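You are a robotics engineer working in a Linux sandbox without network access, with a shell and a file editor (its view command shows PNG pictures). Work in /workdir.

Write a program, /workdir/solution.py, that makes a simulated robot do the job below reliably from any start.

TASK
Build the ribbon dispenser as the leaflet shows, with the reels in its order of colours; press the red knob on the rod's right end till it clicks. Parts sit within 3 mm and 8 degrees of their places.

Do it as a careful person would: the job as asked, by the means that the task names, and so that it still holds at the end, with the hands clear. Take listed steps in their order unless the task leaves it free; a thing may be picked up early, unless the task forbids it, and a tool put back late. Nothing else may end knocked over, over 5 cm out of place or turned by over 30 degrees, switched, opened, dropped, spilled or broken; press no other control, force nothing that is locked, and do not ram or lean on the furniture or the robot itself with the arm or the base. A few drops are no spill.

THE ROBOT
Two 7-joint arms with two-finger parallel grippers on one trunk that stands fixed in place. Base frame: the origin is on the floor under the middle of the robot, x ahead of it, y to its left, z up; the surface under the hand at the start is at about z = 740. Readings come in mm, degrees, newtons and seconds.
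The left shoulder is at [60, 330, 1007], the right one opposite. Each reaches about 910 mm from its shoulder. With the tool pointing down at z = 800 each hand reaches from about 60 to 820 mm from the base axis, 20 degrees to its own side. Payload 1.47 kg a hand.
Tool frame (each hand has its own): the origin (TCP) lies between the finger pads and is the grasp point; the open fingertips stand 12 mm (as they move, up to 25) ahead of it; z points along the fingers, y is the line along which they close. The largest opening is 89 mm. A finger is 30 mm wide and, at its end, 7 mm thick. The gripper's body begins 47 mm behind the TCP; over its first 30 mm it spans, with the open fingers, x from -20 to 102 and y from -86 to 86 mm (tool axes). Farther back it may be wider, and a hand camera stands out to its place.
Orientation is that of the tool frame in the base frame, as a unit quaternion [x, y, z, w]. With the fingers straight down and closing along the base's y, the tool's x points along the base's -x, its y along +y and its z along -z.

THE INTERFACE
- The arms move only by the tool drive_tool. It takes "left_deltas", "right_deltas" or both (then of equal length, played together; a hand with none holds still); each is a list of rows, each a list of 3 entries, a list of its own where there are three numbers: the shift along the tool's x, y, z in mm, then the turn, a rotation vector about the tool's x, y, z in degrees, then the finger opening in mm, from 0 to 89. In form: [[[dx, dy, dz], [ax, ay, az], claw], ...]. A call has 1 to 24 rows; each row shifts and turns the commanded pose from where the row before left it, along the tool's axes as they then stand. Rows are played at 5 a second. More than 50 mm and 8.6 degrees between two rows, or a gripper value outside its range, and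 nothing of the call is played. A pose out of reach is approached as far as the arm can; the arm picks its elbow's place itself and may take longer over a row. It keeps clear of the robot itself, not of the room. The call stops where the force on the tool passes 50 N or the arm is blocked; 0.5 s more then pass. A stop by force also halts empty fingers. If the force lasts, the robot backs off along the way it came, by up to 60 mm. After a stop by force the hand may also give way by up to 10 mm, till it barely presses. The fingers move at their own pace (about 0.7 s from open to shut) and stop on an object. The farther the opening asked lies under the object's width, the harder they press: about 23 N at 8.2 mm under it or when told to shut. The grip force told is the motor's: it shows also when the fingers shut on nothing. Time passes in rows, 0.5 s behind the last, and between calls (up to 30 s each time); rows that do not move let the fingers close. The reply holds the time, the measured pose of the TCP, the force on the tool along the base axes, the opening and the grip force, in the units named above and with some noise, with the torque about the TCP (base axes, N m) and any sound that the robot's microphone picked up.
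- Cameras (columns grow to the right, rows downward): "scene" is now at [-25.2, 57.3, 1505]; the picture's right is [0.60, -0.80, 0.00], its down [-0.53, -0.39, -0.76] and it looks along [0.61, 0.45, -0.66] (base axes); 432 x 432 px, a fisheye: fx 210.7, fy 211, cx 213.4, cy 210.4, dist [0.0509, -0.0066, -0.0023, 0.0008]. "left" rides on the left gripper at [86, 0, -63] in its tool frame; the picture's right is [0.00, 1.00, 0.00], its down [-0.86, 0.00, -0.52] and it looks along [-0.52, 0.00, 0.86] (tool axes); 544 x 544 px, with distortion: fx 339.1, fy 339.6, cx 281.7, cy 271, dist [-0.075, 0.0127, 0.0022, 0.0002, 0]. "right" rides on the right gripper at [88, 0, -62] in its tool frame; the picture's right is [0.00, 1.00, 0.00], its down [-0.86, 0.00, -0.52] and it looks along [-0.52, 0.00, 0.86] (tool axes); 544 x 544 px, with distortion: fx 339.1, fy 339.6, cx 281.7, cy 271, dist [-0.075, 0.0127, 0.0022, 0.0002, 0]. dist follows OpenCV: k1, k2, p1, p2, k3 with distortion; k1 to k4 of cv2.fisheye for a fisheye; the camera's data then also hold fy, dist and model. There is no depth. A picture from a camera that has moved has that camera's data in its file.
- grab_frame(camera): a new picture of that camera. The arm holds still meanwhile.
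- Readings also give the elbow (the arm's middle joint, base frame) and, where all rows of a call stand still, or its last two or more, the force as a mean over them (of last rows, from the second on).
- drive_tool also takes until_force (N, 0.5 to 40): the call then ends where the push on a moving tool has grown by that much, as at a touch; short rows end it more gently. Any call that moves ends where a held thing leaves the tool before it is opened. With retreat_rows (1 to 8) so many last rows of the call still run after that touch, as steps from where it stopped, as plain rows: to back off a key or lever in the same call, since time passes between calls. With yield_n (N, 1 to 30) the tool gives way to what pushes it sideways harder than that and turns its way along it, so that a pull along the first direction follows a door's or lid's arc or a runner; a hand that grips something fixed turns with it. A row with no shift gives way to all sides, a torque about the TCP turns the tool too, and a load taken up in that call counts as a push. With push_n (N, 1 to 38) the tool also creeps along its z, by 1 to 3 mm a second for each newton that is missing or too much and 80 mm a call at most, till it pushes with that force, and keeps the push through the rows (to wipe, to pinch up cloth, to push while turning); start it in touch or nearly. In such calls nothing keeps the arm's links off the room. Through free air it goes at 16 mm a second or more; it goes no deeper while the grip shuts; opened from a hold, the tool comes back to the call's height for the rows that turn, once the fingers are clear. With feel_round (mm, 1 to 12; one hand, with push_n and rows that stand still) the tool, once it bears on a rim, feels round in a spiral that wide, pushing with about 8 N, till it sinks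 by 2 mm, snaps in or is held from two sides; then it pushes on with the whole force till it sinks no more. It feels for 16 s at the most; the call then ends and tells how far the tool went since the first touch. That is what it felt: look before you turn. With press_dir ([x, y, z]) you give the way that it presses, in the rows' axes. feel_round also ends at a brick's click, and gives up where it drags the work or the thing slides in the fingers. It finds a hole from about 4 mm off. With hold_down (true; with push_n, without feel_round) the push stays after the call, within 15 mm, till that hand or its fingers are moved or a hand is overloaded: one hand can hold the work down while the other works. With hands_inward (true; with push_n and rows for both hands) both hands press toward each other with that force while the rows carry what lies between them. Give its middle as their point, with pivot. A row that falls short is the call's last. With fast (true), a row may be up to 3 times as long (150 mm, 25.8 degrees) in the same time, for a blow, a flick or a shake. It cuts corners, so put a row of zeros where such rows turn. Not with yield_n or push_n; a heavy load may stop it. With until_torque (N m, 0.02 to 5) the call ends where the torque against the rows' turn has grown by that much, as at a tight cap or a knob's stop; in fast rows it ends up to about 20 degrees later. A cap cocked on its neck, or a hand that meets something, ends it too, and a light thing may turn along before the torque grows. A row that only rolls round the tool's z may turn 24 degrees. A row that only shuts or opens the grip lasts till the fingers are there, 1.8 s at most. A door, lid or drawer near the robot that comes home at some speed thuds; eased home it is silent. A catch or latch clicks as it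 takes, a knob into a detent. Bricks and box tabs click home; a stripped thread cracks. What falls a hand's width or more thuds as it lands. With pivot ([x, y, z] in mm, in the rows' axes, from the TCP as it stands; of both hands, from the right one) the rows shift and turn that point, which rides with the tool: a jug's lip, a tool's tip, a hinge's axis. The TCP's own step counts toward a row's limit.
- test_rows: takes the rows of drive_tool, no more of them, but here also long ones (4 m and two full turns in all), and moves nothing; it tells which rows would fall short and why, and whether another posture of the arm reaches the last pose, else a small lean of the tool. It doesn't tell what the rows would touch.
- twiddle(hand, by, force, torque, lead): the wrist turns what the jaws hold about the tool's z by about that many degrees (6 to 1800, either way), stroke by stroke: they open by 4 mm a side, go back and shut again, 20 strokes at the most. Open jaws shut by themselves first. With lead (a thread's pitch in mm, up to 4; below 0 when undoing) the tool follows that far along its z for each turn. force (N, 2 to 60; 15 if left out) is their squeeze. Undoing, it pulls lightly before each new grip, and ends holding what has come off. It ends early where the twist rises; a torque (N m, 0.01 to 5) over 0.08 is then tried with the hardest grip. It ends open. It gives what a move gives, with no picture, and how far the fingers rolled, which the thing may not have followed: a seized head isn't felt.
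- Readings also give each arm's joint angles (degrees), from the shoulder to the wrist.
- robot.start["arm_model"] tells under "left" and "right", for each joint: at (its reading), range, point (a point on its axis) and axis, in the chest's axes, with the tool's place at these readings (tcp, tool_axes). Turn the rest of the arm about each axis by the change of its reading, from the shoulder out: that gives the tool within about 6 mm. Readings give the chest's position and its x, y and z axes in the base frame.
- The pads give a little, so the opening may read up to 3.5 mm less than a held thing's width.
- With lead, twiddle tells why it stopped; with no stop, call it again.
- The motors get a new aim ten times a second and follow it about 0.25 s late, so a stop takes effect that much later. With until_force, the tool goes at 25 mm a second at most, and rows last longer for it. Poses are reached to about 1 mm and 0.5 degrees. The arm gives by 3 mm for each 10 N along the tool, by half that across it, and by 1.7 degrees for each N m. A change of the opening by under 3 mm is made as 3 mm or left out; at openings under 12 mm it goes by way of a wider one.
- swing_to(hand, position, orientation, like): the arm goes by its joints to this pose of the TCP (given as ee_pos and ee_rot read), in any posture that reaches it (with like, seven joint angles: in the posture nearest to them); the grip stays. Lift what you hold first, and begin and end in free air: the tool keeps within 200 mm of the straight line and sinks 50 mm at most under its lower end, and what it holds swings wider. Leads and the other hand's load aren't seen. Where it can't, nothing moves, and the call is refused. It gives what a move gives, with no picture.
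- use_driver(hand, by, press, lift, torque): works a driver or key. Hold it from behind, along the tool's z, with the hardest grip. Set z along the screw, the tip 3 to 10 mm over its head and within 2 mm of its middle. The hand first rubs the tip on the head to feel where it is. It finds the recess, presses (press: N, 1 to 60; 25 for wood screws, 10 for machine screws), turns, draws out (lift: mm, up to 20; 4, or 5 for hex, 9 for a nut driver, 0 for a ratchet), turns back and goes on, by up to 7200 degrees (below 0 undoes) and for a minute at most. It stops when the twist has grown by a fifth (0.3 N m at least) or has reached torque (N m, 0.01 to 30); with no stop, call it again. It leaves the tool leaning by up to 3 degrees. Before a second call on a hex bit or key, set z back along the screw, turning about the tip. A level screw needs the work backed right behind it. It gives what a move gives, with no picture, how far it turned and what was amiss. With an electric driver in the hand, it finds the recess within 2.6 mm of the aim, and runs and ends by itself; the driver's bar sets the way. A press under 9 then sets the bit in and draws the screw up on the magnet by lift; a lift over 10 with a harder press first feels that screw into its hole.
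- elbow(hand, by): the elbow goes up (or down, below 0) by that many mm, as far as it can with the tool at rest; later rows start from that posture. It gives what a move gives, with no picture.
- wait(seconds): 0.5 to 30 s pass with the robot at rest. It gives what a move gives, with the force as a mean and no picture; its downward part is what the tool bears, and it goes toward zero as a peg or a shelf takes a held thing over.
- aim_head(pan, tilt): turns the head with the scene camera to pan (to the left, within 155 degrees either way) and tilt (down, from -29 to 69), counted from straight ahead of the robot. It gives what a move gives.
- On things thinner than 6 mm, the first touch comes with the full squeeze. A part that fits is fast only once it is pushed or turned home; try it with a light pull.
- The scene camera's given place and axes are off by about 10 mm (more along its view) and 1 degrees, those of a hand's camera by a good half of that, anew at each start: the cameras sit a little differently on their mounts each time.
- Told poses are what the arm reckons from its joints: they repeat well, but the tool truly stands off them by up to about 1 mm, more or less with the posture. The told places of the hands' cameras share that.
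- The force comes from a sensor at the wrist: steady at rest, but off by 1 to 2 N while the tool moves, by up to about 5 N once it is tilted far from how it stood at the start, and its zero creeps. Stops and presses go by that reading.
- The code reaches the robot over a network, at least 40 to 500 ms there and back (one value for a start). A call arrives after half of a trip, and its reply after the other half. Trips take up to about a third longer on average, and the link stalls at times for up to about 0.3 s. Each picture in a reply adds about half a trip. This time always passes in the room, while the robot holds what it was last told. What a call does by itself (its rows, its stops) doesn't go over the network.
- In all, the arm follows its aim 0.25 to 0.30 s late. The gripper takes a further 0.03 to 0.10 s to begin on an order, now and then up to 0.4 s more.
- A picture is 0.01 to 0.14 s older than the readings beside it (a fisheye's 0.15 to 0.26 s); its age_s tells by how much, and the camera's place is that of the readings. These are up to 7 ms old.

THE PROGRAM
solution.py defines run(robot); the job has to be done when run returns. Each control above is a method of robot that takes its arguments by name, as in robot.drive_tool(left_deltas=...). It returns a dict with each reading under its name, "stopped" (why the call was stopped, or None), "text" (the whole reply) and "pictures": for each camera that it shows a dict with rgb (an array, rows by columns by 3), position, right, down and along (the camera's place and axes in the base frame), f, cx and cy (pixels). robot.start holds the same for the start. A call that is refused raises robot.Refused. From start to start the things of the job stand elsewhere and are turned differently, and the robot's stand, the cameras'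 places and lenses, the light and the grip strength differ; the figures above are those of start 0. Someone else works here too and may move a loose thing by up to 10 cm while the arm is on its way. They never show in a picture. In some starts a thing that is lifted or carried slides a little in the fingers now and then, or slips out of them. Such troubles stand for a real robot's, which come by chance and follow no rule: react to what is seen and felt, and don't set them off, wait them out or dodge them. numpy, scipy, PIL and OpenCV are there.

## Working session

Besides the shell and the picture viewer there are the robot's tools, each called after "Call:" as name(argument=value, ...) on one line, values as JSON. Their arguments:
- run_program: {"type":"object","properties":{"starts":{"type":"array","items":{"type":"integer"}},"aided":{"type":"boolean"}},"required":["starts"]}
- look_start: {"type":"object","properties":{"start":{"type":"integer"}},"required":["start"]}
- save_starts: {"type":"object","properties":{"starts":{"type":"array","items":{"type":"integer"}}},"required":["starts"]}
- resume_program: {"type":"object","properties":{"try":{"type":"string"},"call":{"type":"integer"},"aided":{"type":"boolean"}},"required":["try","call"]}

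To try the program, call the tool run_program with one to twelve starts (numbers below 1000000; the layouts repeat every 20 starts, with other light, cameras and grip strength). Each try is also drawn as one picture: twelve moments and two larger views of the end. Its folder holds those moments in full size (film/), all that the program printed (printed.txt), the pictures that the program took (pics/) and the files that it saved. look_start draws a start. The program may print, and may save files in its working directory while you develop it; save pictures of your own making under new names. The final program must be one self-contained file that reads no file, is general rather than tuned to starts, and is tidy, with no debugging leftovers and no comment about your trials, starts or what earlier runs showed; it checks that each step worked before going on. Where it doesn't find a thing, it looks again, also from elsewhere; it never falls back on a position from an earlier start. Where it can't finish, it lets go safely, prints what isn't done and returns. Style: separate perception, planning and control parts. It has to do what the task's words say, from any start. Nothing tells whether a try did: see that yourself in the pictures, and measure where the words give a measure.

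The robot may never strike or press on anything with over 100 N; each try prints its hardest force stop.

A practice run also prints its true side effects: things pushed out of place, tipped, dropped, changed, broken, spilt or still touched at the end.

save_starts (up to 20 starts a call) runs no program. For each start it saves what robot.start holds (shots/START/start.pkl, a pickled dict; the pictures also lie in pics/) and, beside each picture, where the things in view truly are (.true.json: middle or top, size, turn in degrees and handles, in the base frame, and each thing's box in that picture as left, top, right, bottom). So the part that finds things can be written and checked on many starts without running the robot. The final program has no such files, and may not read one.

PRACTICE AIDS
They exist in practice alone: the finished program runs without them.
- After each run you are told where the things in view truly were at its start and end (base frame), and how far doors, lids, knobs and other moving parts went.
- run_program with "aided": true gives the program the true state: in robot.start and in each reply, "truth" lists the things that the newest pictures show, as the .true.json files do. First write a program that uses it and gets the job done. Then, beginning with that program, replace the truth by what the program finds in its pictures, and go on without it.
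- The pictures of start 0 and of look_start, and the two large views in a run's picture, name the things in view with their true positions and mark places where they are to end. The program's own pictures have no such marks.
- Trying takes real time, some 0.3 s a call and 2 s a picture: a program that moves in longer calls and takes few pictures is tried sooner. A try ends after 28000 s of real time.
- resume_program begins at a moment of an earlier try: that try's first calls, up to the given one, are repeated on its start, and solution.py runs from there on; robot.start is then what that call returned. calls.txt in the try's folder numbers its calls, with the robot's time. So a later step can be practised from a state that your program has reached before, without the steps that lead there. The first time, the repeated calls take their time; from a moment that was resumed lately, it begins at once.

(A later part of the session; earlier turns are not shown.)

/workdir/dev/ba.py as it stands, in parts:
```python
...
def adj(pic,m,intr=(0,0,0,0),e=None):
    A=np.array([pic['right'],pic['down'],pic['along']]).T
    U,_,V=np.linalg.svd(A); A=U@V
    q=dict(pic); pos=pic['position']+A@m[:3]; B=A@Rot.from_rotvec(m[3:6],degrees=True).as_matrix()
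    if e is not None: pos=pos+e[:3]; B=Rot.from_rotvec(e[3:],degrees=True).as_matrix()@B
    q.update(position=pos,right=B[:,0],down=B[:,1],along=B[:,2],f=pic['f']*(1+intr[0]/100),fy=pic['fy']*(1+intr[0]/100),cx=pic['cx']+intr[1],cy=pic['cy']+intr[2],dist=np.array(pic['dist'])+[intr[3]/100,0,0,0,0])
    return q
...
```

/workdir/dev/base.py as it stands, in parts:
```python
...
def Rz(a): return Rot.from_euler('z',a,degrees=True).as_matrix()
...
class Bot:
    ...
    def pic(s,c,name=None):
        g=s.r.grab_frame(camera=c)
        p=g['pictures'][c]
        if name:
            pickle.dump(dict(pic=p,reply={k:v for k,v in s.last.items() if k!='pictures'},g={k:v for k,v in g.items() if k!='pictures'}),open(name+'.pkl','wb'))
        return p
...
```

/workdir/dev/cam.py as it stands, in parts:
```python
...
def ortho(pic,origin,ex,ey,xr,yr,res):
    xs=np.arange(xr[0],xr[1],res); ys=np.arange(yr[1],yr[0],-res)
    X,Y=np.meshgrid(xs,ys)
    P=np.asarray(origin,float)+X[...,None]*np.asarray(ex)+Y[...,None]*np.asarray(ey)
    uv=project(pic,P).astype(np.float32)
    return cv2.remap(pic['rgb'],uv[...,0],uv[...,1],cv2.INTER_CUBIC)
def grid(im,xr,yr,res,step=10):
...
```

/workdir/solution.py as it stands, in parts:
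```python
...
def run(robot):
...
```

View /workdir/pics/a.png

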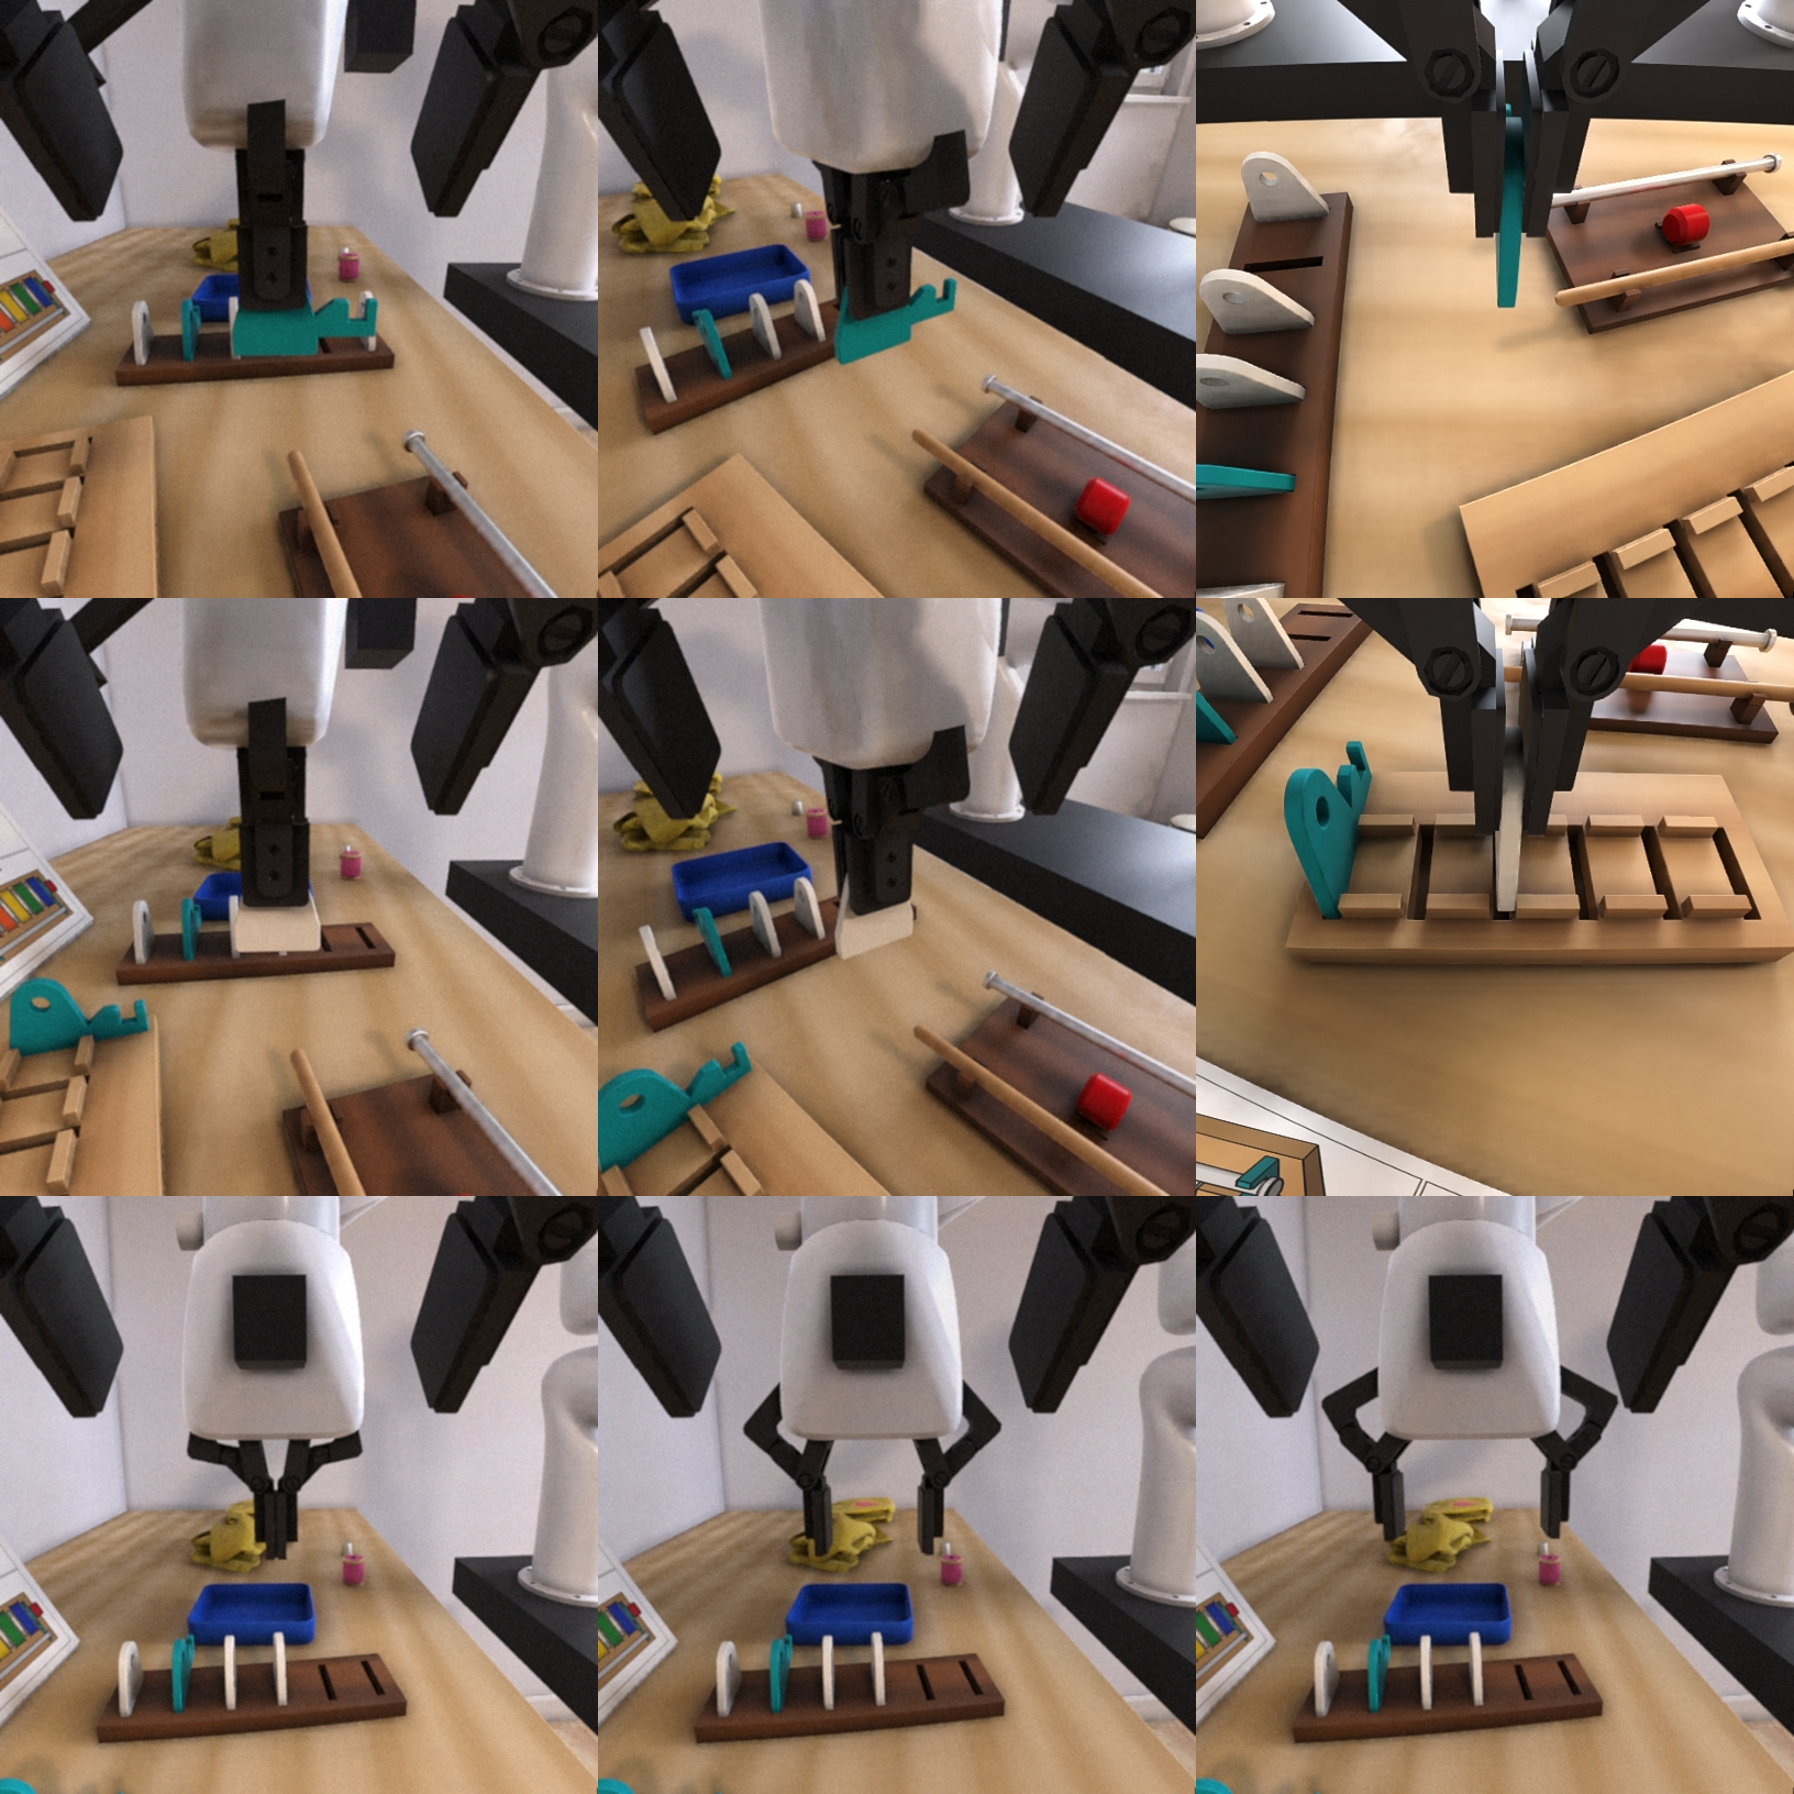

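```bash
mkdir -p /workdir/src && cd /workdir && cat > src/a_geometry.py <<'EOF'
"""Builds the ribbon dispenser with two arms.

Parts: geometry, models, perception, planning, control, and the job itself.
Lengths are in mm, angles in degrees, poses are 4 x 4 matrices in the base frame.
"""
import itertools

import cv2
import numpy as np
from scipy.spatial.transform import Rotation

# ---------------------------------------------------------------------------
# Geometry
# ---------------------------------------------------------------------------

UP = np.array([0.0, 0.0, 1.0])


def shift(x=0.0, y=0.0, z=0.0):
    pose = np.eye(4)
    pose[:3, 3] = x, y, z
    return pose


def turn(x=0.0, y=0.0, z=0.0):
    """The turn by a rotation vector."""
    pose = np.eye(4)
    pose[:3, :3] = Rotation.from_rotvec([x, y, z], degrees=True).as_matrix()
    return pose


def twist(six):
    return shift(*six[:3]) @ turn(*six[3:6])


def untwist(pose):
    return np.r_[pose[:3, 3], Rotation.from_matrix(pose[:3, :3]).as_rotvec(degrees=True)]


def frame(origin, x, z):
    """The pose with this z axis and an x axis as near to the given one as can be."""
    z = unit(z)
    y = unit(np.cross(z, x))
    pose = shift(*origin)
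    pose[:3, :3] = np.column_stack([np.cross(y, z), y, z])
    return pose


def inverse(pose):
    out = np.eye(4)
    out[:3, :3] = pose[:3, :3].T
    out[:3, 3] = -pose[:3, :3].T @ pose[:3, 3]
    return out


def carry(pose, points):
    return np.asarray(points, float) @ pose[:3, :3].T + pose[:3, 3]


def unit(vector):
    vector = np.asarray(vector, float)
    return vector / np.maximum(np.linalg.norm(vector, axis=-1, keepdims=True), 1e-12)


def wrap(angle):
    return (angle + 180.0) % 360.0 - 180.0


def yaw_of(pose):
    return float(np.degrees(np.arctan2(pose[1, 0], pose[0, 0])))


def angle_between(a, b):
    return float(np.degrees(np.arccos(np.clip(unit(a) @ unit(b), -1.0, 1.0))))


def apart(a, b):
    """Distance and angle between two poses."""
    six = untwist(inverse(a) @ b)
    return float(np.linalg.norm(six[:3])), float(np.linalg.norm(six[3:]))


def blend(a, b, share):
    """The pose that lies this share of the way from a to b."""
    return a @ twist(share * untwist(inverse(a) @ b))

EOF
cat > dev/fit0.py <<'EOF'
# first look: rectified views for reading off rough dimensions
import sys; sys.path.insert(0,'/workdir/dev')
from cam import *
from base import *
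from ba import adj
from PIL import Image
C=pickle.load(open('dev/cal_right.pkl','rb'))
mL=np.array([-5.7,1.66,0.88,-0.013,-0.088,0.567]); mR=np.array([6.98,-1.41,5.16,-0.378,0.273,0.213])
L=lambda n,r='005':adj(pickle.load(open(f'runs/{r}_start1/{n}.pkl','rb'))['pic'],mL)
Rr=lambda n,r='005':adj(pickle.load(open(f'runs/{r}_start1/{n}.pkl','rb'))['pic'],mR)
Z=[0,0,1]
def o(p,c,ex,ey,xr,yr,res=0.12): return grid(ortho(p,c,ex,ey,xr,yr,res),xr,yr,res)
R=Rz(6); c=np.array([414,-155,744])+R@[-3,15,0]
a=o(Rr('rp1'),c,-R[:,1],Z,(-30,60),(-4,62))
b=o(L('p1_l0','006'),[449.6,-17.6,860.2-52.6],[-1,0,0],Z,(-30,60),(-4,62))
R=Rz(-10)
c=o(L('l1'),np.array([412,292,778])+R@[-11,0,0],-R[:,1],Z,(-45,45),(-33,33))
R=Rz(-10)
d=o(L('l3'),np.array([465,282,778]),R[:,0],R[:,1],(-45,45),(-33,33))
Image.fromarray(np.vstack([np.hstack([a,b]),np.hstack([c,d])])).save('pics/a.png')
R=Rz(-76)
a=o(Rr('rk4'),[417,101,764],R[:,0],R[:,1],(10,105),(-50,15))
b=o(Rr('rk5'),[417,101,764],R[:,0],R[:,1],(-105,-10),(-50,15))
c=o(Rr('rk4'),[356,83,764],R[:,0],R[:,1],(10,105),(-20,20))
d=o(Rr('rk5'),[356,83,764],R[:,0],R[:,1],(-105,-10),(-20,20))
e=o(Rr('rk3'),[387,90,759],R[:,0],R[:,1],(-47.5,47.5),(-20,20))
f=o(Rr('rk1'),np.array([387,90,759])-R[:,0]*9.5,-R[:,1],Z,(-47.5,47.5),(-20,20))
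Image.fromarray(np.vstack([np.hstack([b,a]),np.hstack([d,c]),np.hstack([e,f])])).save('pics/b.png')
EOF
python3 dev/fit0.py
```

```text
(no output)
```

View /workdir/pics/a.png

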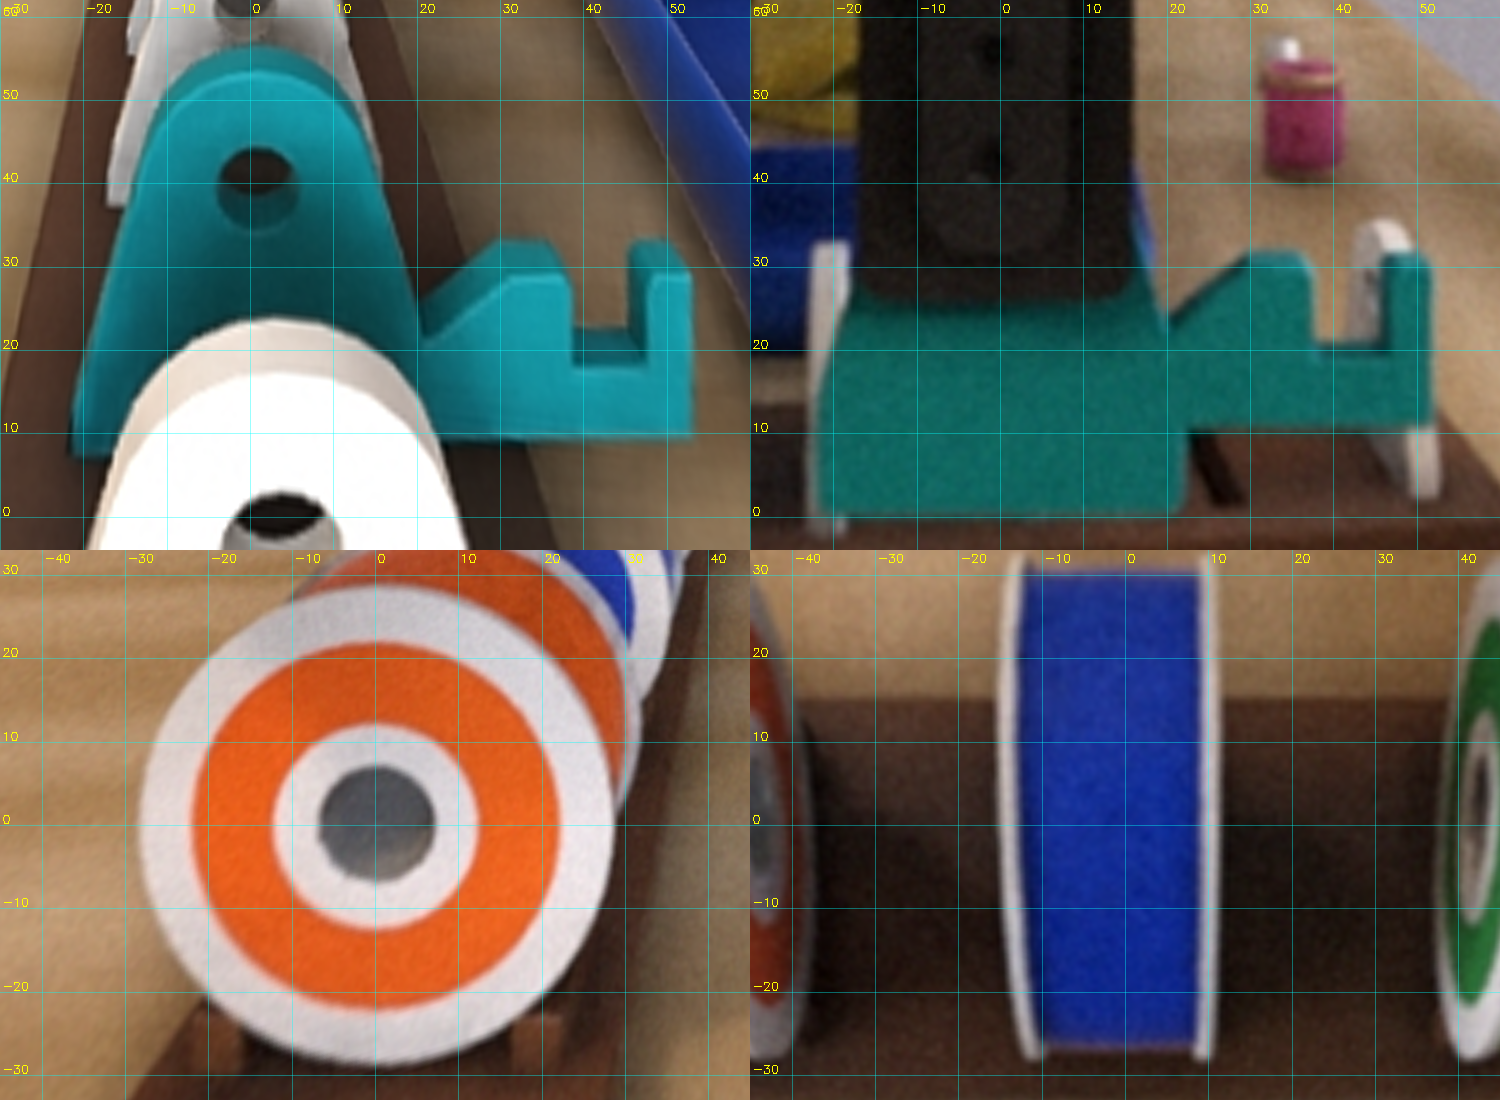

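View /workdir/pics/b.png

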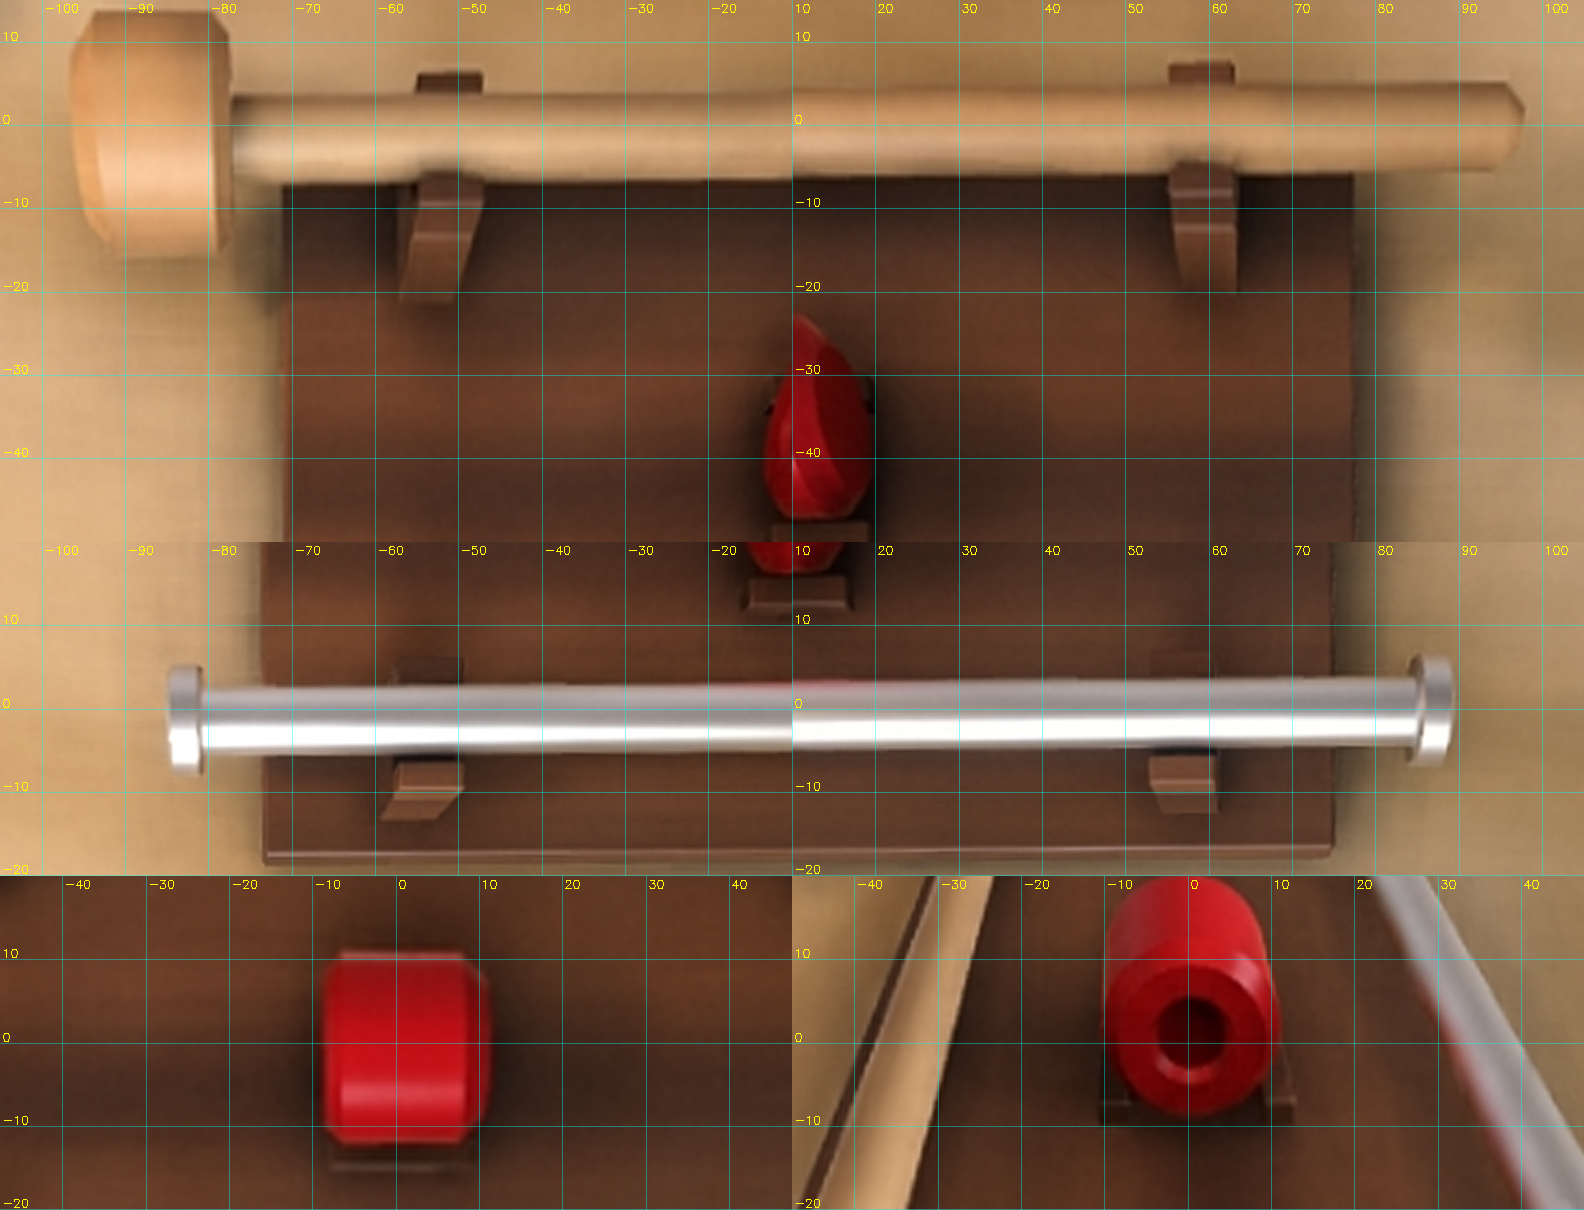

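```bash
cd /workdir && cat > dev/fitcore.py <<'EOF'
# development copy of the fitter with free dimensions
import sys,pickle,glob
exec(open('/workdir/src/a_geometry.py').read())
from PIL import Image
np.set_printoptions(precision=2,suppress=True,linewidth=200)
class Shape:
    def __init__(s,lines,solid,lo,hi,outline=(),counts=None):
        s.lines=[np.asarray(l,float) for l in lines]; s.solid=solid; s.lo=np.array(lo,float); s.hi=np.array(hi,float); s.outline=outline
        P=[];T=[];s.counts=[];G=[]
        for i,l in enumerate(s.lines):
            d=np.diff(l,axis=0); run=np.r_[0,np.cumsum(np.linalg.norm(d,axis=1))]
            n=max(1,int(run[-1]/2.0)) if counts is None else counts[i]; s.counts.append(n)
            at=(np.arange(n)+.5)/n*run[-1]; k=np.clip(np.searchsorted(run,at)-1,0,len(d)-1)
            P.append(l[k]+unit(d[k])*(at-run[k])[:,None]); T.append(unit(d[k])); G+= [i]*n
        s.P=np.vstack(P) if P else np.zeros((0,3)); s.T=np.vstack(T) if T else np.zeros((0,3)); s.G=np.array(G,int)
    def edges(s,eye):
        P=[s.P];T=[s.T];G=[s.G]
        rho=np.hypot(eye[1],eye[2]); ph=np.arctan2(eye[2],eye[1])
        for i,(x0,r0,x1,r1,n) in enumerate(s.outline):
            c=(r0+(r1-r0)/(x1-x0)*(eye[0]-x0))/rho
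            c=np.clip(c,-1,1)
            for sg in(-1,1):
                a=ph+sg*np.arccos(c); e=np.array([0,np.cos(a),np.sin(a)]); A=e*r0+[x0,0,0]; B=e*r1+[x1,0,0]
                f=(np.arange(n)+.5)/n; P.append(A+f[:,None]*(B-A)); T.append(np.tile(unit(B-A),(n,1))); G.append(np.full(n,1000+2*i+(sg>0)))
        return np.vstack(P),np.vstack(T),np.concatenate(G)
    def hides(s,P,eye):
        d=eye-P; L=np.linalg.norm(d,axis=1); d=d/L[:,None]+1e-9
        a=(s.lo-P)/d; b=(s.hi-P)/d
        t0=np.maximum(np.minimum(a,b).max(1),0.6); t1=np.minimum(np.maximum(a,b).min(1),L)
        k=np.flatnonzero(t1>t0); out=np.zeros(len(P),bool)
        t=t0[k,None]+(t1-t0)[k,None]*(np.linspace(0.03,.99,28)**1.4)
        Q=P[k,None]+d[k,None]*t[...,None]
        out[k]=s.solid(Q[...,0],Q[...,1],Q[...,2]).any(1); return out
def rect(x0,x1,y0,y1,z): 
    c=[(x0,y0,z),(x1,y0,z),(x1,y1,z),(x0,y1,z)]
    return [[c[i],c[(i+1)%4]] for i in range(4)]
def ring(x,r,z=0): 
    a=np.linspace(0,2*np.pi,73); return np.c_[np.full(73,x),r*np.cos(a),z+r*np.sin(a)]
def board(L=92,W=45,top=12,pitch=31,sw=3.4,sl=22.4,sy=10,rx=11,r0=16,r1=22,rt=21,counts=None):
    lines=rect(-L,L,-W,W,top)
    for k in range(6): x=(k-2.5)*pitch; lines+=rect(x-sw,x+sw,sy-sl,sy+sl,top)
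    for k in range(5):
        x=(k-2)*pitch
        for s in(-1,1): lines+=rect(x-rx,x+rx,sy+s*r0,sy+s*r1,rt)
    def solid(x,y,z):
        u=np.abs(x-pitch*np.clip(np.round(x/pitch),-2,2)); v=np.abs(y-sy)
        return ((z<top-.1)&~((np.abs(u-pitch/2)<sw+.1)&(v<sl+.1)))|((u<rx-.1)&(v>r0+.1)&(v<r1-.1)&(z<rt-.1))
    return Shape(lines,solid,[-L+.1,-W+.1,0],[L-.1,W-.1,rt],counts=counts)
def block(L,W,top,counts=None):
    return Shape(rect(-L,L,-W,W,top),lambda x,y,z:z<top-.1,[-L+.1,-W+.1,0],[L-.1,W-.1,top],counts=counts)
def plate(arm=False,t=3,w=22,sh=12,R=14,hz=40,hr=5,ab=10.2,ae=52,n0=38,n1=47,nb=19,at=30,ar=31,aj=21.5,ch=1,counts=None):
    d=np.hypot(w,hz-sh); a=np.arctan2(sh-hz,w)+np.arccos(R/d)
    an=np.linspace(a,np.pi-a,25); arc=np.c_[R*np.cos(an),hz+R*np.sin(an)]
    pre=[(-w+ch,0),(w-ch,0),(w,ch),(w,sh)]
    if arm:
        yj=-w+(aj-sh)/(arc[-1,1]-sh)*(arc[-1,0]+w)
        post=[(yj,aj),(-ar,at),(-n0,at),(-n0,nb),(-n1,nb),(-n1,at),(-ae,at),(-ae,ab),(-w,ab),(-w,ch)]
    else: post=[(-w,sh),(-w,ch)]
    poly=np.vstack([pre,arc,post]); lines=[]
    segs=[[pre[i],pre[i+1]] for i in (0,2)]+[[pre[-1],arc[0]],arc,[arc[-1],post[0]]]+[[post[i],post[i+1]] for i in range(len(post)-1)]
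    for x in(-t,t):
        lines+=[np.c_[np.full(len(q),x),np.array(q,float)] for q in segs]+[ring(x,hr,hz)]
    lines+=[[(-t,)+tuple(c),(t,)+tuple(c)] for c in [(w-.3,.3),(-w+.3,.3)]+(post[1:-2] if arm else [])]
    m=np.zeros((560,760),np.uint8); cv2.fillPoly(m,[np.round((poly+[53,1])*10).astype(np.int32)],1); cv2.circle(m,(530,int(10*hz+10)),int(hr*10),0,-1); m=cv2.erode(m,np.ones((5,5)))>0
    return Shape(lines,lambda x,y,z:m[np.clip((z*10+10.5).astype(int),0,559),np.clip((y*10+530.5).astype(int),0,759)],[-t+.1,-ae if arm else -w,0],[t-.1,w,hz+R],counts=counts)
def lathe(prof,rings,sil,bore=(0,0),counts=None):
    prof=np.array(prof,float)
    return Shape([ring(*r) for r in rings],lambda x,y,z:(np.hypot(y,z)<np.interp(x,prof[:,0],prof[:,1])-.12)&~((np.hypot(y,z)<bore[0]+.1)&(x<bore[1])),[prof[0,0]+.1,-prof[:,1].max(),-prof[:,1].max()],[prof[-1,0]-.1,prof[:,1].max(),prof[:,1].max()],sil,counts)
def reel(h=11,R=28,fl=1.5,rr=26,o=22,i=12,b=7,counts=None):
    return lathe([(-h,R),(-h+fl,R),(-h+fl+.01,rr),(h-fl-.01,rr),(h-fl,R),(h,R)],[(s*h,r) for s in(-1,1) for r in(R,o,i,b)]+[(s*(h-fl),R) for s in(-1,1)][:0]+[(s*(h-fl),rr) for s in(-1,1)],[(-h+fl,rr,h-fl,rr,8)],(b,99),counts)
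def rod(h=96.5,r=4,R=11,hl=16,c0=3,q0=8,c1=1.5,q1=9.5,tc=2,tr=2.5,counts=None):
    pr=[(-h,q0),(-h+c0,R),(-h+hl-c1,R),(-h+hl,q1),(-h+hl+.01,r),(h-tc,r),(h,tr)]
    return lathe(pr,[pr[k] for k in(0,1,2,3,4,5,6)],[pr[1]+pr[2]+(6,),pr[4]+pr[5]+(60,),pr[0]+pr[1]+(2,),pr[5]+pr[6]+(1,)],counts=counts)
def knob(h=9.5,R=11,c0=1.5,q0=9.5,c1=3,q1=8,b=5.3,counts=None):
    pr=[(-h,q0),(-h+c0,R),(h-c1,R),(h,q1)]
    return lathe(pr,pr+[(-h,b)],[pr[1]+pr[2]+(8,),pr[2]+pr[3]+(2,)],counts=counts)
def bar(h=86.5,r=4,R=6.5,f=3,counts=None):
    pr=[(-h,R),(-h+f,R),(-h+f+.01,r),(h-f-.01,r),(h-f,R),(h,R)]
    return lathe(pr,[pr[k] for k in(0,1,4,5)],[pr[2]+pr[3]+(60,),pr[0]+pr[1]+(2,),pr[4]+pr[5]+(2,)],counts=counts)
class Link:
    def __init__(s,pose,spread=(0,)*6): s.pose=np.array(pose,float); s.mean=s.pose.copy(); s.spread=np.array(spread,float)
def chainpose(ch):
    T=np.eye(4)
    for l in ch: T=T@l.pose
    return T
class Model:
    def __init__(s,fn,free=(),**kw):
        import inspect
        s.fn=fn; s.kw={k:v.default for k,v in inspect.signature(fn).parameters.items() if k!='counts'}; s.kw.update(kw); s.free=list(free); s.shape=fn(**s.kw); s.kw0=dict(s.kw)
class Body:
    def __init__(s,model,*chain,only=None): s.model=model; s.chain=chain; s.only=only
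class Lens:
    def __init__(s,spread=(0,0,0,0)): s.x=np.zeros(4); s.spread=np.array(spread,float)
class View:
    def __init__(s,pic,lens,*chain,name=''):
        s.pic=pic; s.chain=chain; s.lens=lens; s.name=name
        s.img=cv2.GaussianBlur(pic['rgb'].astype(np.float32),(0,0),.6)
        s.mask=np.ones(s.img.shape[:2],bool)
    def project(s,P,lx=None):
        p=s.pic; lx=s.lens.x if lx is None else lx
        Q=carry(inverse(chainpose(s.chain)),P); z=np.maximum(Q[:,2],1e-3); x=Q[:,0]/z;y=Q[:,1]/z; d=p['dist']
        r2=np.minimum(x*x+y*y,4); k=1+r2*(d[0]+lx[3]/100+r2*(d[1]+r2*d[4]))
        u=x*k+2*d[2]*x*y+d[3]*(r2+2*x*x); v=y*k+d[2]*(r2+2*y*y)+2*d[3]*x*y
        g=1+lx[0]/100
        return np.c_[u*p['f']*g+p['cx']+lx[1],v*p['fy']*g+p['cy']+lx[2]]
def campose(p): return frame(p['position'],p['right'],p['along'])
def toolpose(r,h):
    T=shift(*r[h+'_ee_pos']); T[:3,:3]=Rotation.from_quat(r[h+'_ee_rot']).as_matrix(); return T
NOM=frame([86.5,0,-62.8],[0,1,0],[-.5165,0,.8563])
def observe(v,bodies,rng):
    from scipy.spatial import cKDTree
    eye=chainpose(v.chain)[:3,3]; out=[]
    bs=[b for b in bodies if b.only is None or v.name in b.only]
    poses=[chainpose(b.chain) for b in bs]
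    for b,T in zip(bs,poses):
        e=carry(inverse(T),eye); P,Tn,G=b.model.shape.edges(e); W=carry(T,P); uv=v.project(W)
        ok=(uv>4).all(1)&(uv<539).all(1); ok[ok]=v.mask[uv[ok,1].astype(int),uv[ok,0].astype(int)]
        for c,U in zip(bs,poses):
            Ui=inverse(U); k=np.flatnonzero(ok); ok[k]=~c.model.shape.hides(carry(Ui,W[k]),carry(Ui,eye))
        k=np.flatnonzero(ok)
        if len(k)<3: continue
        W=W[k];uv=uv[k]; t=v.project(W+.2*Tn[k]@T[:3,:3].T)-uv; t=unit(t); n=np.c_[-t[:,1],t[:,0]]
        S=np.arange(-rng-1,rng+1.01,.5)
        pr=0
        for o in(-1.2,0,1.2):
            q=(uv[:,None]+S[None,:,None]*n[:,None]+o*t[:,None]).astype(np.float32); pr=pr+cv2.remap(v.img,q[...,0],q[...,1],cv2.INTER_LINEAR)/3
        g=np.linalg.norm(pr[:,2:]-pr[:,:-2],axis=2); S=S[1:-1]
        pk=(g[:,1:-1]>=g[:,:-2])&(g[:,1:-1]>g[:,2:]); sc=np.where(pk,g[:,1:-1]*np.exp(-.5*(S[1:-1]/(rng*.5))**2),0)
        j=sc.argmax(1)+1; i=np.arange(len(j)); a,m,c=g[i,j-1],g[i,j],g[i,j+1]
        off=S[j]+.25*(a-c)/np.minimum(a-2*m+c,-1e-6); w=np.clip((m-3)/12,0,1)*(sc.max(1)>0)
        out.append(dict(b=b,k=k,W=W,uv=uv,n=n,off=np.clip(off,-rng,rng),w=w,e=e,T=T,G=G[k],v=v))
    if out:
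        U=np.vstack([o['uv'] for o in out]); N=np.vstack([o['n'] for o in out]); pr=cKDTree(U).query_pairs(5,output_type='ndarray')
        d=np.abs(((U[pr[:,0]]-U[pr[:,1]])*N[pr[:,0]]).sum(1)); par=np.abs((N[pr[:,0]]*N[pr[:,1]]).sum(1))>.95
        bad=np.zeros(len(U),bool); bad[pr[par&(d>.7)&(d<3.0)].ravel()]=True; i=0
        for o in out: o['w']=o['w']*np.where(bad[i:i+len(o['w'])],.1,1); i+=len(o['w'])
    return out
def fit(views,bodies,ranges=(8,6,4,3,2,2,2),dims=False,sig=1.0):
    links=[]
    for x in list(views)+list(bodies):
        for l in x.chain:
            if l.spread.any() and not any(l is q for q in links): links.append(l)
    lenses=[]
    for v in views:
        if v.lens.spread.any() and v.lens not in lenses: lenses.append(v.lens)
    models=[]
    for b in bodies:
        if dims and b.model.free and b.model not in models: models.append(b.model)
    col={};n=0
    for l in links: col[id(l)]=n;n+=6
    for l in lenses: col[id(l)]=n;n+=4
    for m in models: col[id(m)]=n;n+=len(m.free)
    for rng in ranges:
        obs=[o for v in views for o in observe(v,bodies,rng)]
        alt={id(m):[m.fn(**{**m.kw,k:m.kw[k]+.05},counts=m.shape.counts) for k in m.free] for m in models}
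        Js=[]
        for o in obs:
            v,b,W=o['v'],o['b'],o['W']; g=np.stack([((v.project(W+.1*e)-o['uv'])*o['n']).sum(1)*10 for e in np.eye(3)],1)
            J=np.zeros((len(W),n))
            for ch,sg in((b.chain,1),(v.chain,-1)):
                F=np.eye(4)
                for l in ch:
                    F=F@l.pose
                    if id(l) in col:
                        gl=g@F[:3,:3]; J[:,col[id(l)]:col[id(l)]+6]+=sg*np.c_[gl,np.cross(carry(inverse(F),W),gl)*np.pi/180]
            if id(v.lens) in col:
                for i in range(4): J[:,col[id(v.lens)]+i]=((v.project(W,v.lens.x+np.eye(4)[i]*.1)-o['uv'])*o['n']).sum(1)*10
            if id(b.model) in col:
                for i,sh in enumerate(alt[id(b.model)]): J[:,col[id(b.model)]+i]=((carry(o['T'],sh.edges(o['e'])[0][o['k']])-W)*g).sum(1)/.05
            Js.append(J)
        J=np.vstack(Js); r=np.concatenate([o['off'] for o in obs]); w0=np.concatenate([o['w'] for o in obs])
        sp=np.concatenate([l.spread for l in links+lenses]+[np.full(len(m.free),2.) for m in models]); dv=np.concatenate([untwist(inverse(l.mean)@l.pose) for l in links]+[l.x for l in lenses]+[[m.kw[k]-m.kw0[k] for k in m.free] for m in models])
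        pw=1/np.maximum(sp,1e-4)**2; x=np.zeros(n)
        for c in (rng/2,rng/3,rng/4,rng/4):
            w=w0/(1+((r-J@x)/c)**2)**2/sig**2
            H=(J*w[:,None]).T@J+np.diag(pw); x=np.linalg.solve(H,J.T@(w*r)-pw*dv)
        for l in links: l.pose=l.pose@twist(x[col[id(l)]:][:6])
        for l in lenses: l.x=l.x+x[col[id(l)]:][:4]
        for m in models:
            for i,k in enumerate(m.free): m.kw[k]+=x[col[id(m)]+i]
            m.shape=m.fn(**m.kw)
    ok=w0>.5
    print('n',len(r),'med',np.median(np.abs(r[ok])).round(3),'inl',(np.abs(r[ok])<.7).mean().round(3))
    return obs
def draw(v,obs,sc=3,crop=None):
    im=cv2.resize(v.pic['rgb'],None,fx=sc,fy=sc,interpolation=cv2.INTER_CUBIC)
    for o in obs:
        if o['v'] is v:
            for uv,off,w in zip(o['uv'],o['off'],o['w']):
                cv2.circle(im,tuple(np.round((uv+.5)*sc-.5).astype(int).tolist()),1,(0,255,0) if abs(off)<.7 and w>.3 else (255,0,255) if w>.3 else (0,160,255),-1)
    if crop: im=im[crop[1]*sc:crop[3]*sc,crop[0]*sc:crop[2]*sc]
    return im[::-1,::-1]
EOF
cat > dev/fit1.py <<'EOF'
exec(open('/workdir/dev/fitcore.py').read())
use_tool=int(sys.argv[1])
mount={'left':Link(twist([-5.7,1.66,0.88,-0.013,-0.088,0.567]),[10,10,10,1,1,1]),'right':Link(twist([6.98,-1.41,5.16,-0.378,0.273,0.213]),[10,10,10,1,1,1])}
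lens={h:Lens([1,3,3,1]) for h in mount}
views=[]
for f in sorted(glob.glob('runs/005_start1/*.pkl')):
    d=pickle.load(open(f,'rb')); n=f.split('/')[-1][:-4]; h='left' if n[0]=='l' else 'right'
    T=toolpose(d['reply'],h) if use_tool else campose(d['pic'])@inverse(NOM)
    v=View(d['pic'],lens[h],Link(T,[.5,.5,.5,.1,.1,.1]),Link(NOM),mount[h],name=n)
    v.mask=~(cv2.dilate(((d['pic']['rgb'].max(2)<70)&(np.arange(544)[:,None]>320)&(np.abs(np.arange(544)-272)>75)).astype(np.uint8),np.ones((9,9)))>0)
    views.append(v)
M=dict(board=Model(board,'top pitch sw sl sy rx r0 r1'.split()),cheek=Model(plate,'sh R hr ab n0 n1 nb at ar aj'.split(),arm=True),div=Model(plate,'sh R hr t w'.split()),reel=Model(reel,'fl rr o i b h R'.split()),rod=Model(rod,'r R hl c0 q0 c1 q1 tc tr h'.split()),knob=Model(knob,'h R c0 q0 c1 q1 b'.split()),bar=Model(bar,'h r R f'.split()),
  hp=Model(block,['top'],L=112,W=32,top=12),hr=Model(block,['top'],L=128,W=28,top=8),hk=Model(block,['top'],L=75,W=45,top=6))
at=lambda x,y,z,a:shift(x,y,z)@turn(z=a)
FL=[3,3,.01,.01,.01,2]
B=[Body(M['board'],Link(at(543,64,740,-71),FL)),Body(M['hp'],Link(at(469,-134,740,6),FL)),Body(M['hr'],Link(at(518,273,740,-10),FL)),Body(M['hk'],Link(at(386,90,740,-76),FL))]
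for x,y in((375,-144),(450,-136),(488,-131),(563,-123)): B.append(Body(M['div'],Link(at(x,y,744,6),[2,2,.01,.5,3,1])))
for x,y in((414,-155),(527,-142)): B.append(Body(M['cheek'],Link(at(x,y,744,6)@shift(y=15),[2,2,.01,.5,3,1])))
for x,y in((412,292),(465,282),(518,273),(571,263),(625,254)): B.append(Body(M['reel'],Link(at(x,y,778,-10),[2,2,1,.01,1,1])))
for k,p in(('rod',(417,101,764)),('bar',(356,83,764)),('knob',(387,90,759))): B.append(Body(M[k],Link(at(*p,-76),[2,2,1,.01,1,1])))
fit(views,B,(6,4,3))
obs=fit(views,B,(4,3,3,2,2,2),dims=True)
for h in mount: print(h,untwist(mount[h].pose),lens[h].x)
for k,m in M.items(): print(k,{a:round(float(m.kw[a]),2) for a in m.free})
E=np.array([untwist(v.chain[0].pose@inverse(v.chain[0].mean)@shift(*v.chain[0].mean[:3,3]))-np.r_[v.chain[0].mean[:3,3],0,0,0] for v in views])
print('rms',np.sqrt((E**2).mean(0)))
if len(sys.argv)>2:
  for v,e in zip(views,E): print(v.name,e)
  for b in B: T=chainpose(b.chain); print(T[:3,3],round(yaw_of(T),2),T[:3,2])
  V={v.name:v for v in views}
  Image.fromarray(np.vstack([np.hstack([draw(V[k],obs,2,(60,0,500,400)) for k in r]) for r in(('rb3','rk1'),('rp3','l2'))])).save('pics/a.png')
pickle.dump(({h:mount[h].pose for h in mount},{h:lens[h].x for h in mount}),open('dev/cal1_%d.pkl'%use_tool,'wb'))
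EOF
time python3 dev/fit1.py 1; python3 dev/fit1.py 0 v
```

```text
n 40088 med 0.344 inl 0.757
n 39798 med 0.173 inl 0.895
left [-5.17  1.42  0.93  0.02 -0.21  0.74] [-0.16  0.63 -0.6   0.02]
right [ 6.83 -1.23  4.23 -0.3   0.29  0.28] [-0.05 -0.78 -0.96  0.02]
board {'top': 13.93, 'pitch': 31.04, 'sw': 3.31, 'sl': 22.4, 'sy': 11.0, 'rx': 10.99, 'r0': 15.93, 'r1': 22.05}
cheek {'sh': 13.88, 'R': 13.85, 'hr': 5.07, 'ab': 10.47, 'n0': 37.31, 'n1': 46.57, 'nb': 18.94, 'at': 29.07, 'ar': 29.99, 'aj': 21.56}
div {'sh': 13.75, 'R': 14.16, 'hr': 4.94, 't': 2.85, 'w': 21.96}
reel {'fl': 1.67, 'rr': 26.26, 'o': 21.73, 'i': 12.14, 'b': 6.95, 'h': 11.14, 'R': 28.18}
rod {'r': 4.09, 'R': 10.95, 'hl': 16.12, 'c0': 3.07, 'q0': 7.88, 'c1': 0.01, 'q1': 10.91, 'tc': 2.74, 'tr': 1.75, 'h': 96.61}
knob {'h': 9.52, 'R': 11.09, 'c0': 2.04, 'q0': 8.91, 'c1': 2.98, 'q1': 7.92, 'b': 5.21}
bar {'h': 86.43, 'r': 3.81, 'R': 6.35, 'f': 3.28}
hp {'top': 13.78}
hr {'top': 7.84}
hk {'top': 7.75}
rms [0.31 0.33 0.29 0.09 0.06 0.05]
n 40122 med 0.349 inl 0.754
n 39791 med 0.171 inl 0.897
left [-5.28  0.98  1.42  0.05 -0.23  0.7 ] [-0.14  0.63 -0.61  0.  ]
right [ 6.84 -1.55  3.96 -0.3   0.27  0.26] [-0.02 -0.82 -0.86  0.03]
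board {'top': 13.92, 'pitch': 31.03, 'sw': 3.31, 'sl': 22.4, 'sy': 11.0, 'rx': 10.99, 'r0': 15.94, 'r1': 22.05}
cheek {'sh': 14.07, 'R': 13.85, 'hr': 5.05, 'ab': 10.44, 'n0': 37.33, 'n1': 46.56, 'nb': 18.94, 'at': 29.03, 'ar': 29.94, 'aj': 21.57}
div {'sh': 13.68, 'R': 14.14, 'hr': 4.96, 't': 2.86, 'w': 21.96}
reel {'fl': 1.67, 'rr': 26.25, 'o': 21.72, 'i': 12.14, 'b': 6.95, 'h': 11.14, 'R': 28.17}
rod {'r': 4.09, 'R': 10.95, 'hl': 16.12, 'c0': 3.06, 'q0': 7.89, 'c1': 0.0, 'q1': 10.91, 'tc': 2.75, 'tr': 1.77, 'h': 96.63}
knob {'h': 9.52, 'R': 11.1, 'c0': 2.04, 'q0': 8.92, 'c1': 2.98, 'q1': 7.93, 'b': 5.24}
bar {'h': 86.43, 'r': 3.82, 'R': 6.35, 'f': 3.28}
hp {'top': 13.74}
hr {'top': 7.88}
hk {'top': 7.77}
rms [0.33 0.39 0.29 0.08 0.05 0.04]
l0 [ 0.52  0.11 -0.1  -0.04 -0.02 -0.03]
l1 [ 0.24  0.3  -0.02 -0.09 -0.05  0.01]
l2 [-0.05  0.09  0.13 -0.03 -0.01 -0.  ]
l3 [ 0.17 -0.16 -0.11  0.02  0.01 -0.07]
l4 [-0.04 -0.5  -0.4   0.07  0.01 -0.  ]
l5 [ 0.43 -0.21 -0.32  0.01  0.02  0.04]
l6 [ 0.41 -0.09 -0.06 -0.03 -0.01 -0.02]
l7 [-0.18 -0.31  0.49 -0.08  0.07  0.02]
l8 [-0.04 -0.66  0.27 -0.06  0.03  0.03]
rb0 [ 0.02  0.12  0.21  0.07 -0.03 -0.  ]
rb1 [ 0.08  0.13  0.04  0.11 -0.01  0.01]
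rb2 [ 0.72  0.74  0.08  0.06 -0.13 -0.04]
rb3 [ 0.2   0.13  0.11 -0.01 -0.05 -0.01]
rb4 [-0.16  0.11 -0.1   0.08 -0.   -0.01]
rb5 [-0.06 -0.42  0.11  0.16  0.06 -0.04]
rb6 [-0.24  0.12  0.09  0.09  0.01 -0.01]
rb7 [-0.37  0.41 -0.26  0.16  0.03  0.  ]
rb8 [-0.02  0.57  0.06  0.03  0.02 -0.04]
rk0 [-0.36  0.46  0.2   0.08  0.06  0.  ]
rk1 [-0.35 -0.13 -0.22  0.12  0.09 -0.03]
rk2 [-0.55  0.35  0.5   0.11 -0.03  0.03]
rk3 [-0.48  0.45  0.65  0.04 -0.01  0.01]
rk4 [-0.19  0.18  0.37  0.06 -0.01  0.08]
rk5 [-0.27  0.77  0.64  0.04 -0.05 -0.05]
rp0 [-0.27 -0.35 -0.05  0.1  -0.11  0.04]
rp1 [ 0.39 -0.26 -0.34 -0.05 -0.1   0.01]
rp2 [ 0.59 -0.71 -0.21 -0.06 -0.04 -0.08]
rp3 [ 0.07 -0.42 -0.38 -0.04  0.06 -0.05]
rp4 [ 0.36 -0.09 -0.1  -0.01 -0.    0.04]
[542.33  63.58 740.  ] -71.14 [-0. -0.  1.]
[ 468.19 -134.69  740.  ] 6.45 [-0. -0.  1.]
[518.59 272.05 740.  ] -10.22 [ 0. -0.  1.]
[385.93  89.81 740.  ] -75.78 [0. 0. 1.]
[ 373.27 -145.45  744.  ] 6.29 [ 0. -0.  1.]
[ 449.18 -136.86  744.  ] 6.56 [ 0. -0.  1.]
[ 487.12 -132.55  744.  ] 6.56 [-0.  0.  1.]
[ 562.76 -123.93  744.  ] 7.01 [-0. -0.  1.]
[ 411.25 -141.27  744.  ] 6.65 [-0. -0.  1.]
[ 524.76 -128.27  744.  ] 6.67 [ 0. -0.  1.]
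[411.39 291.64 777.96] -10.15 [ 0. -0.  1.]
[464.6  282.03 777.98] -10.12 [ 0. -0.  1.]
[517.92 272.37 777.95] -10.24 [ 0. -0.  1.]
[571.22 262.81 777.79] -10.32 [-0.  0.  1.]
[624.41 253.21 777.85] -10.27 [-0.  0.  1.]
[416.65 100.65 764.22] -75.64 [-0.  0.  1.]
[355.05  81.82 764.1 ] -75.66 [ 0. -0.  1.]
[386.28  89.75 759.13] -75.74 [ 0. -0.  1.]
real	0m15.825s
user	0m19.686s
sys	0m0.969s
```

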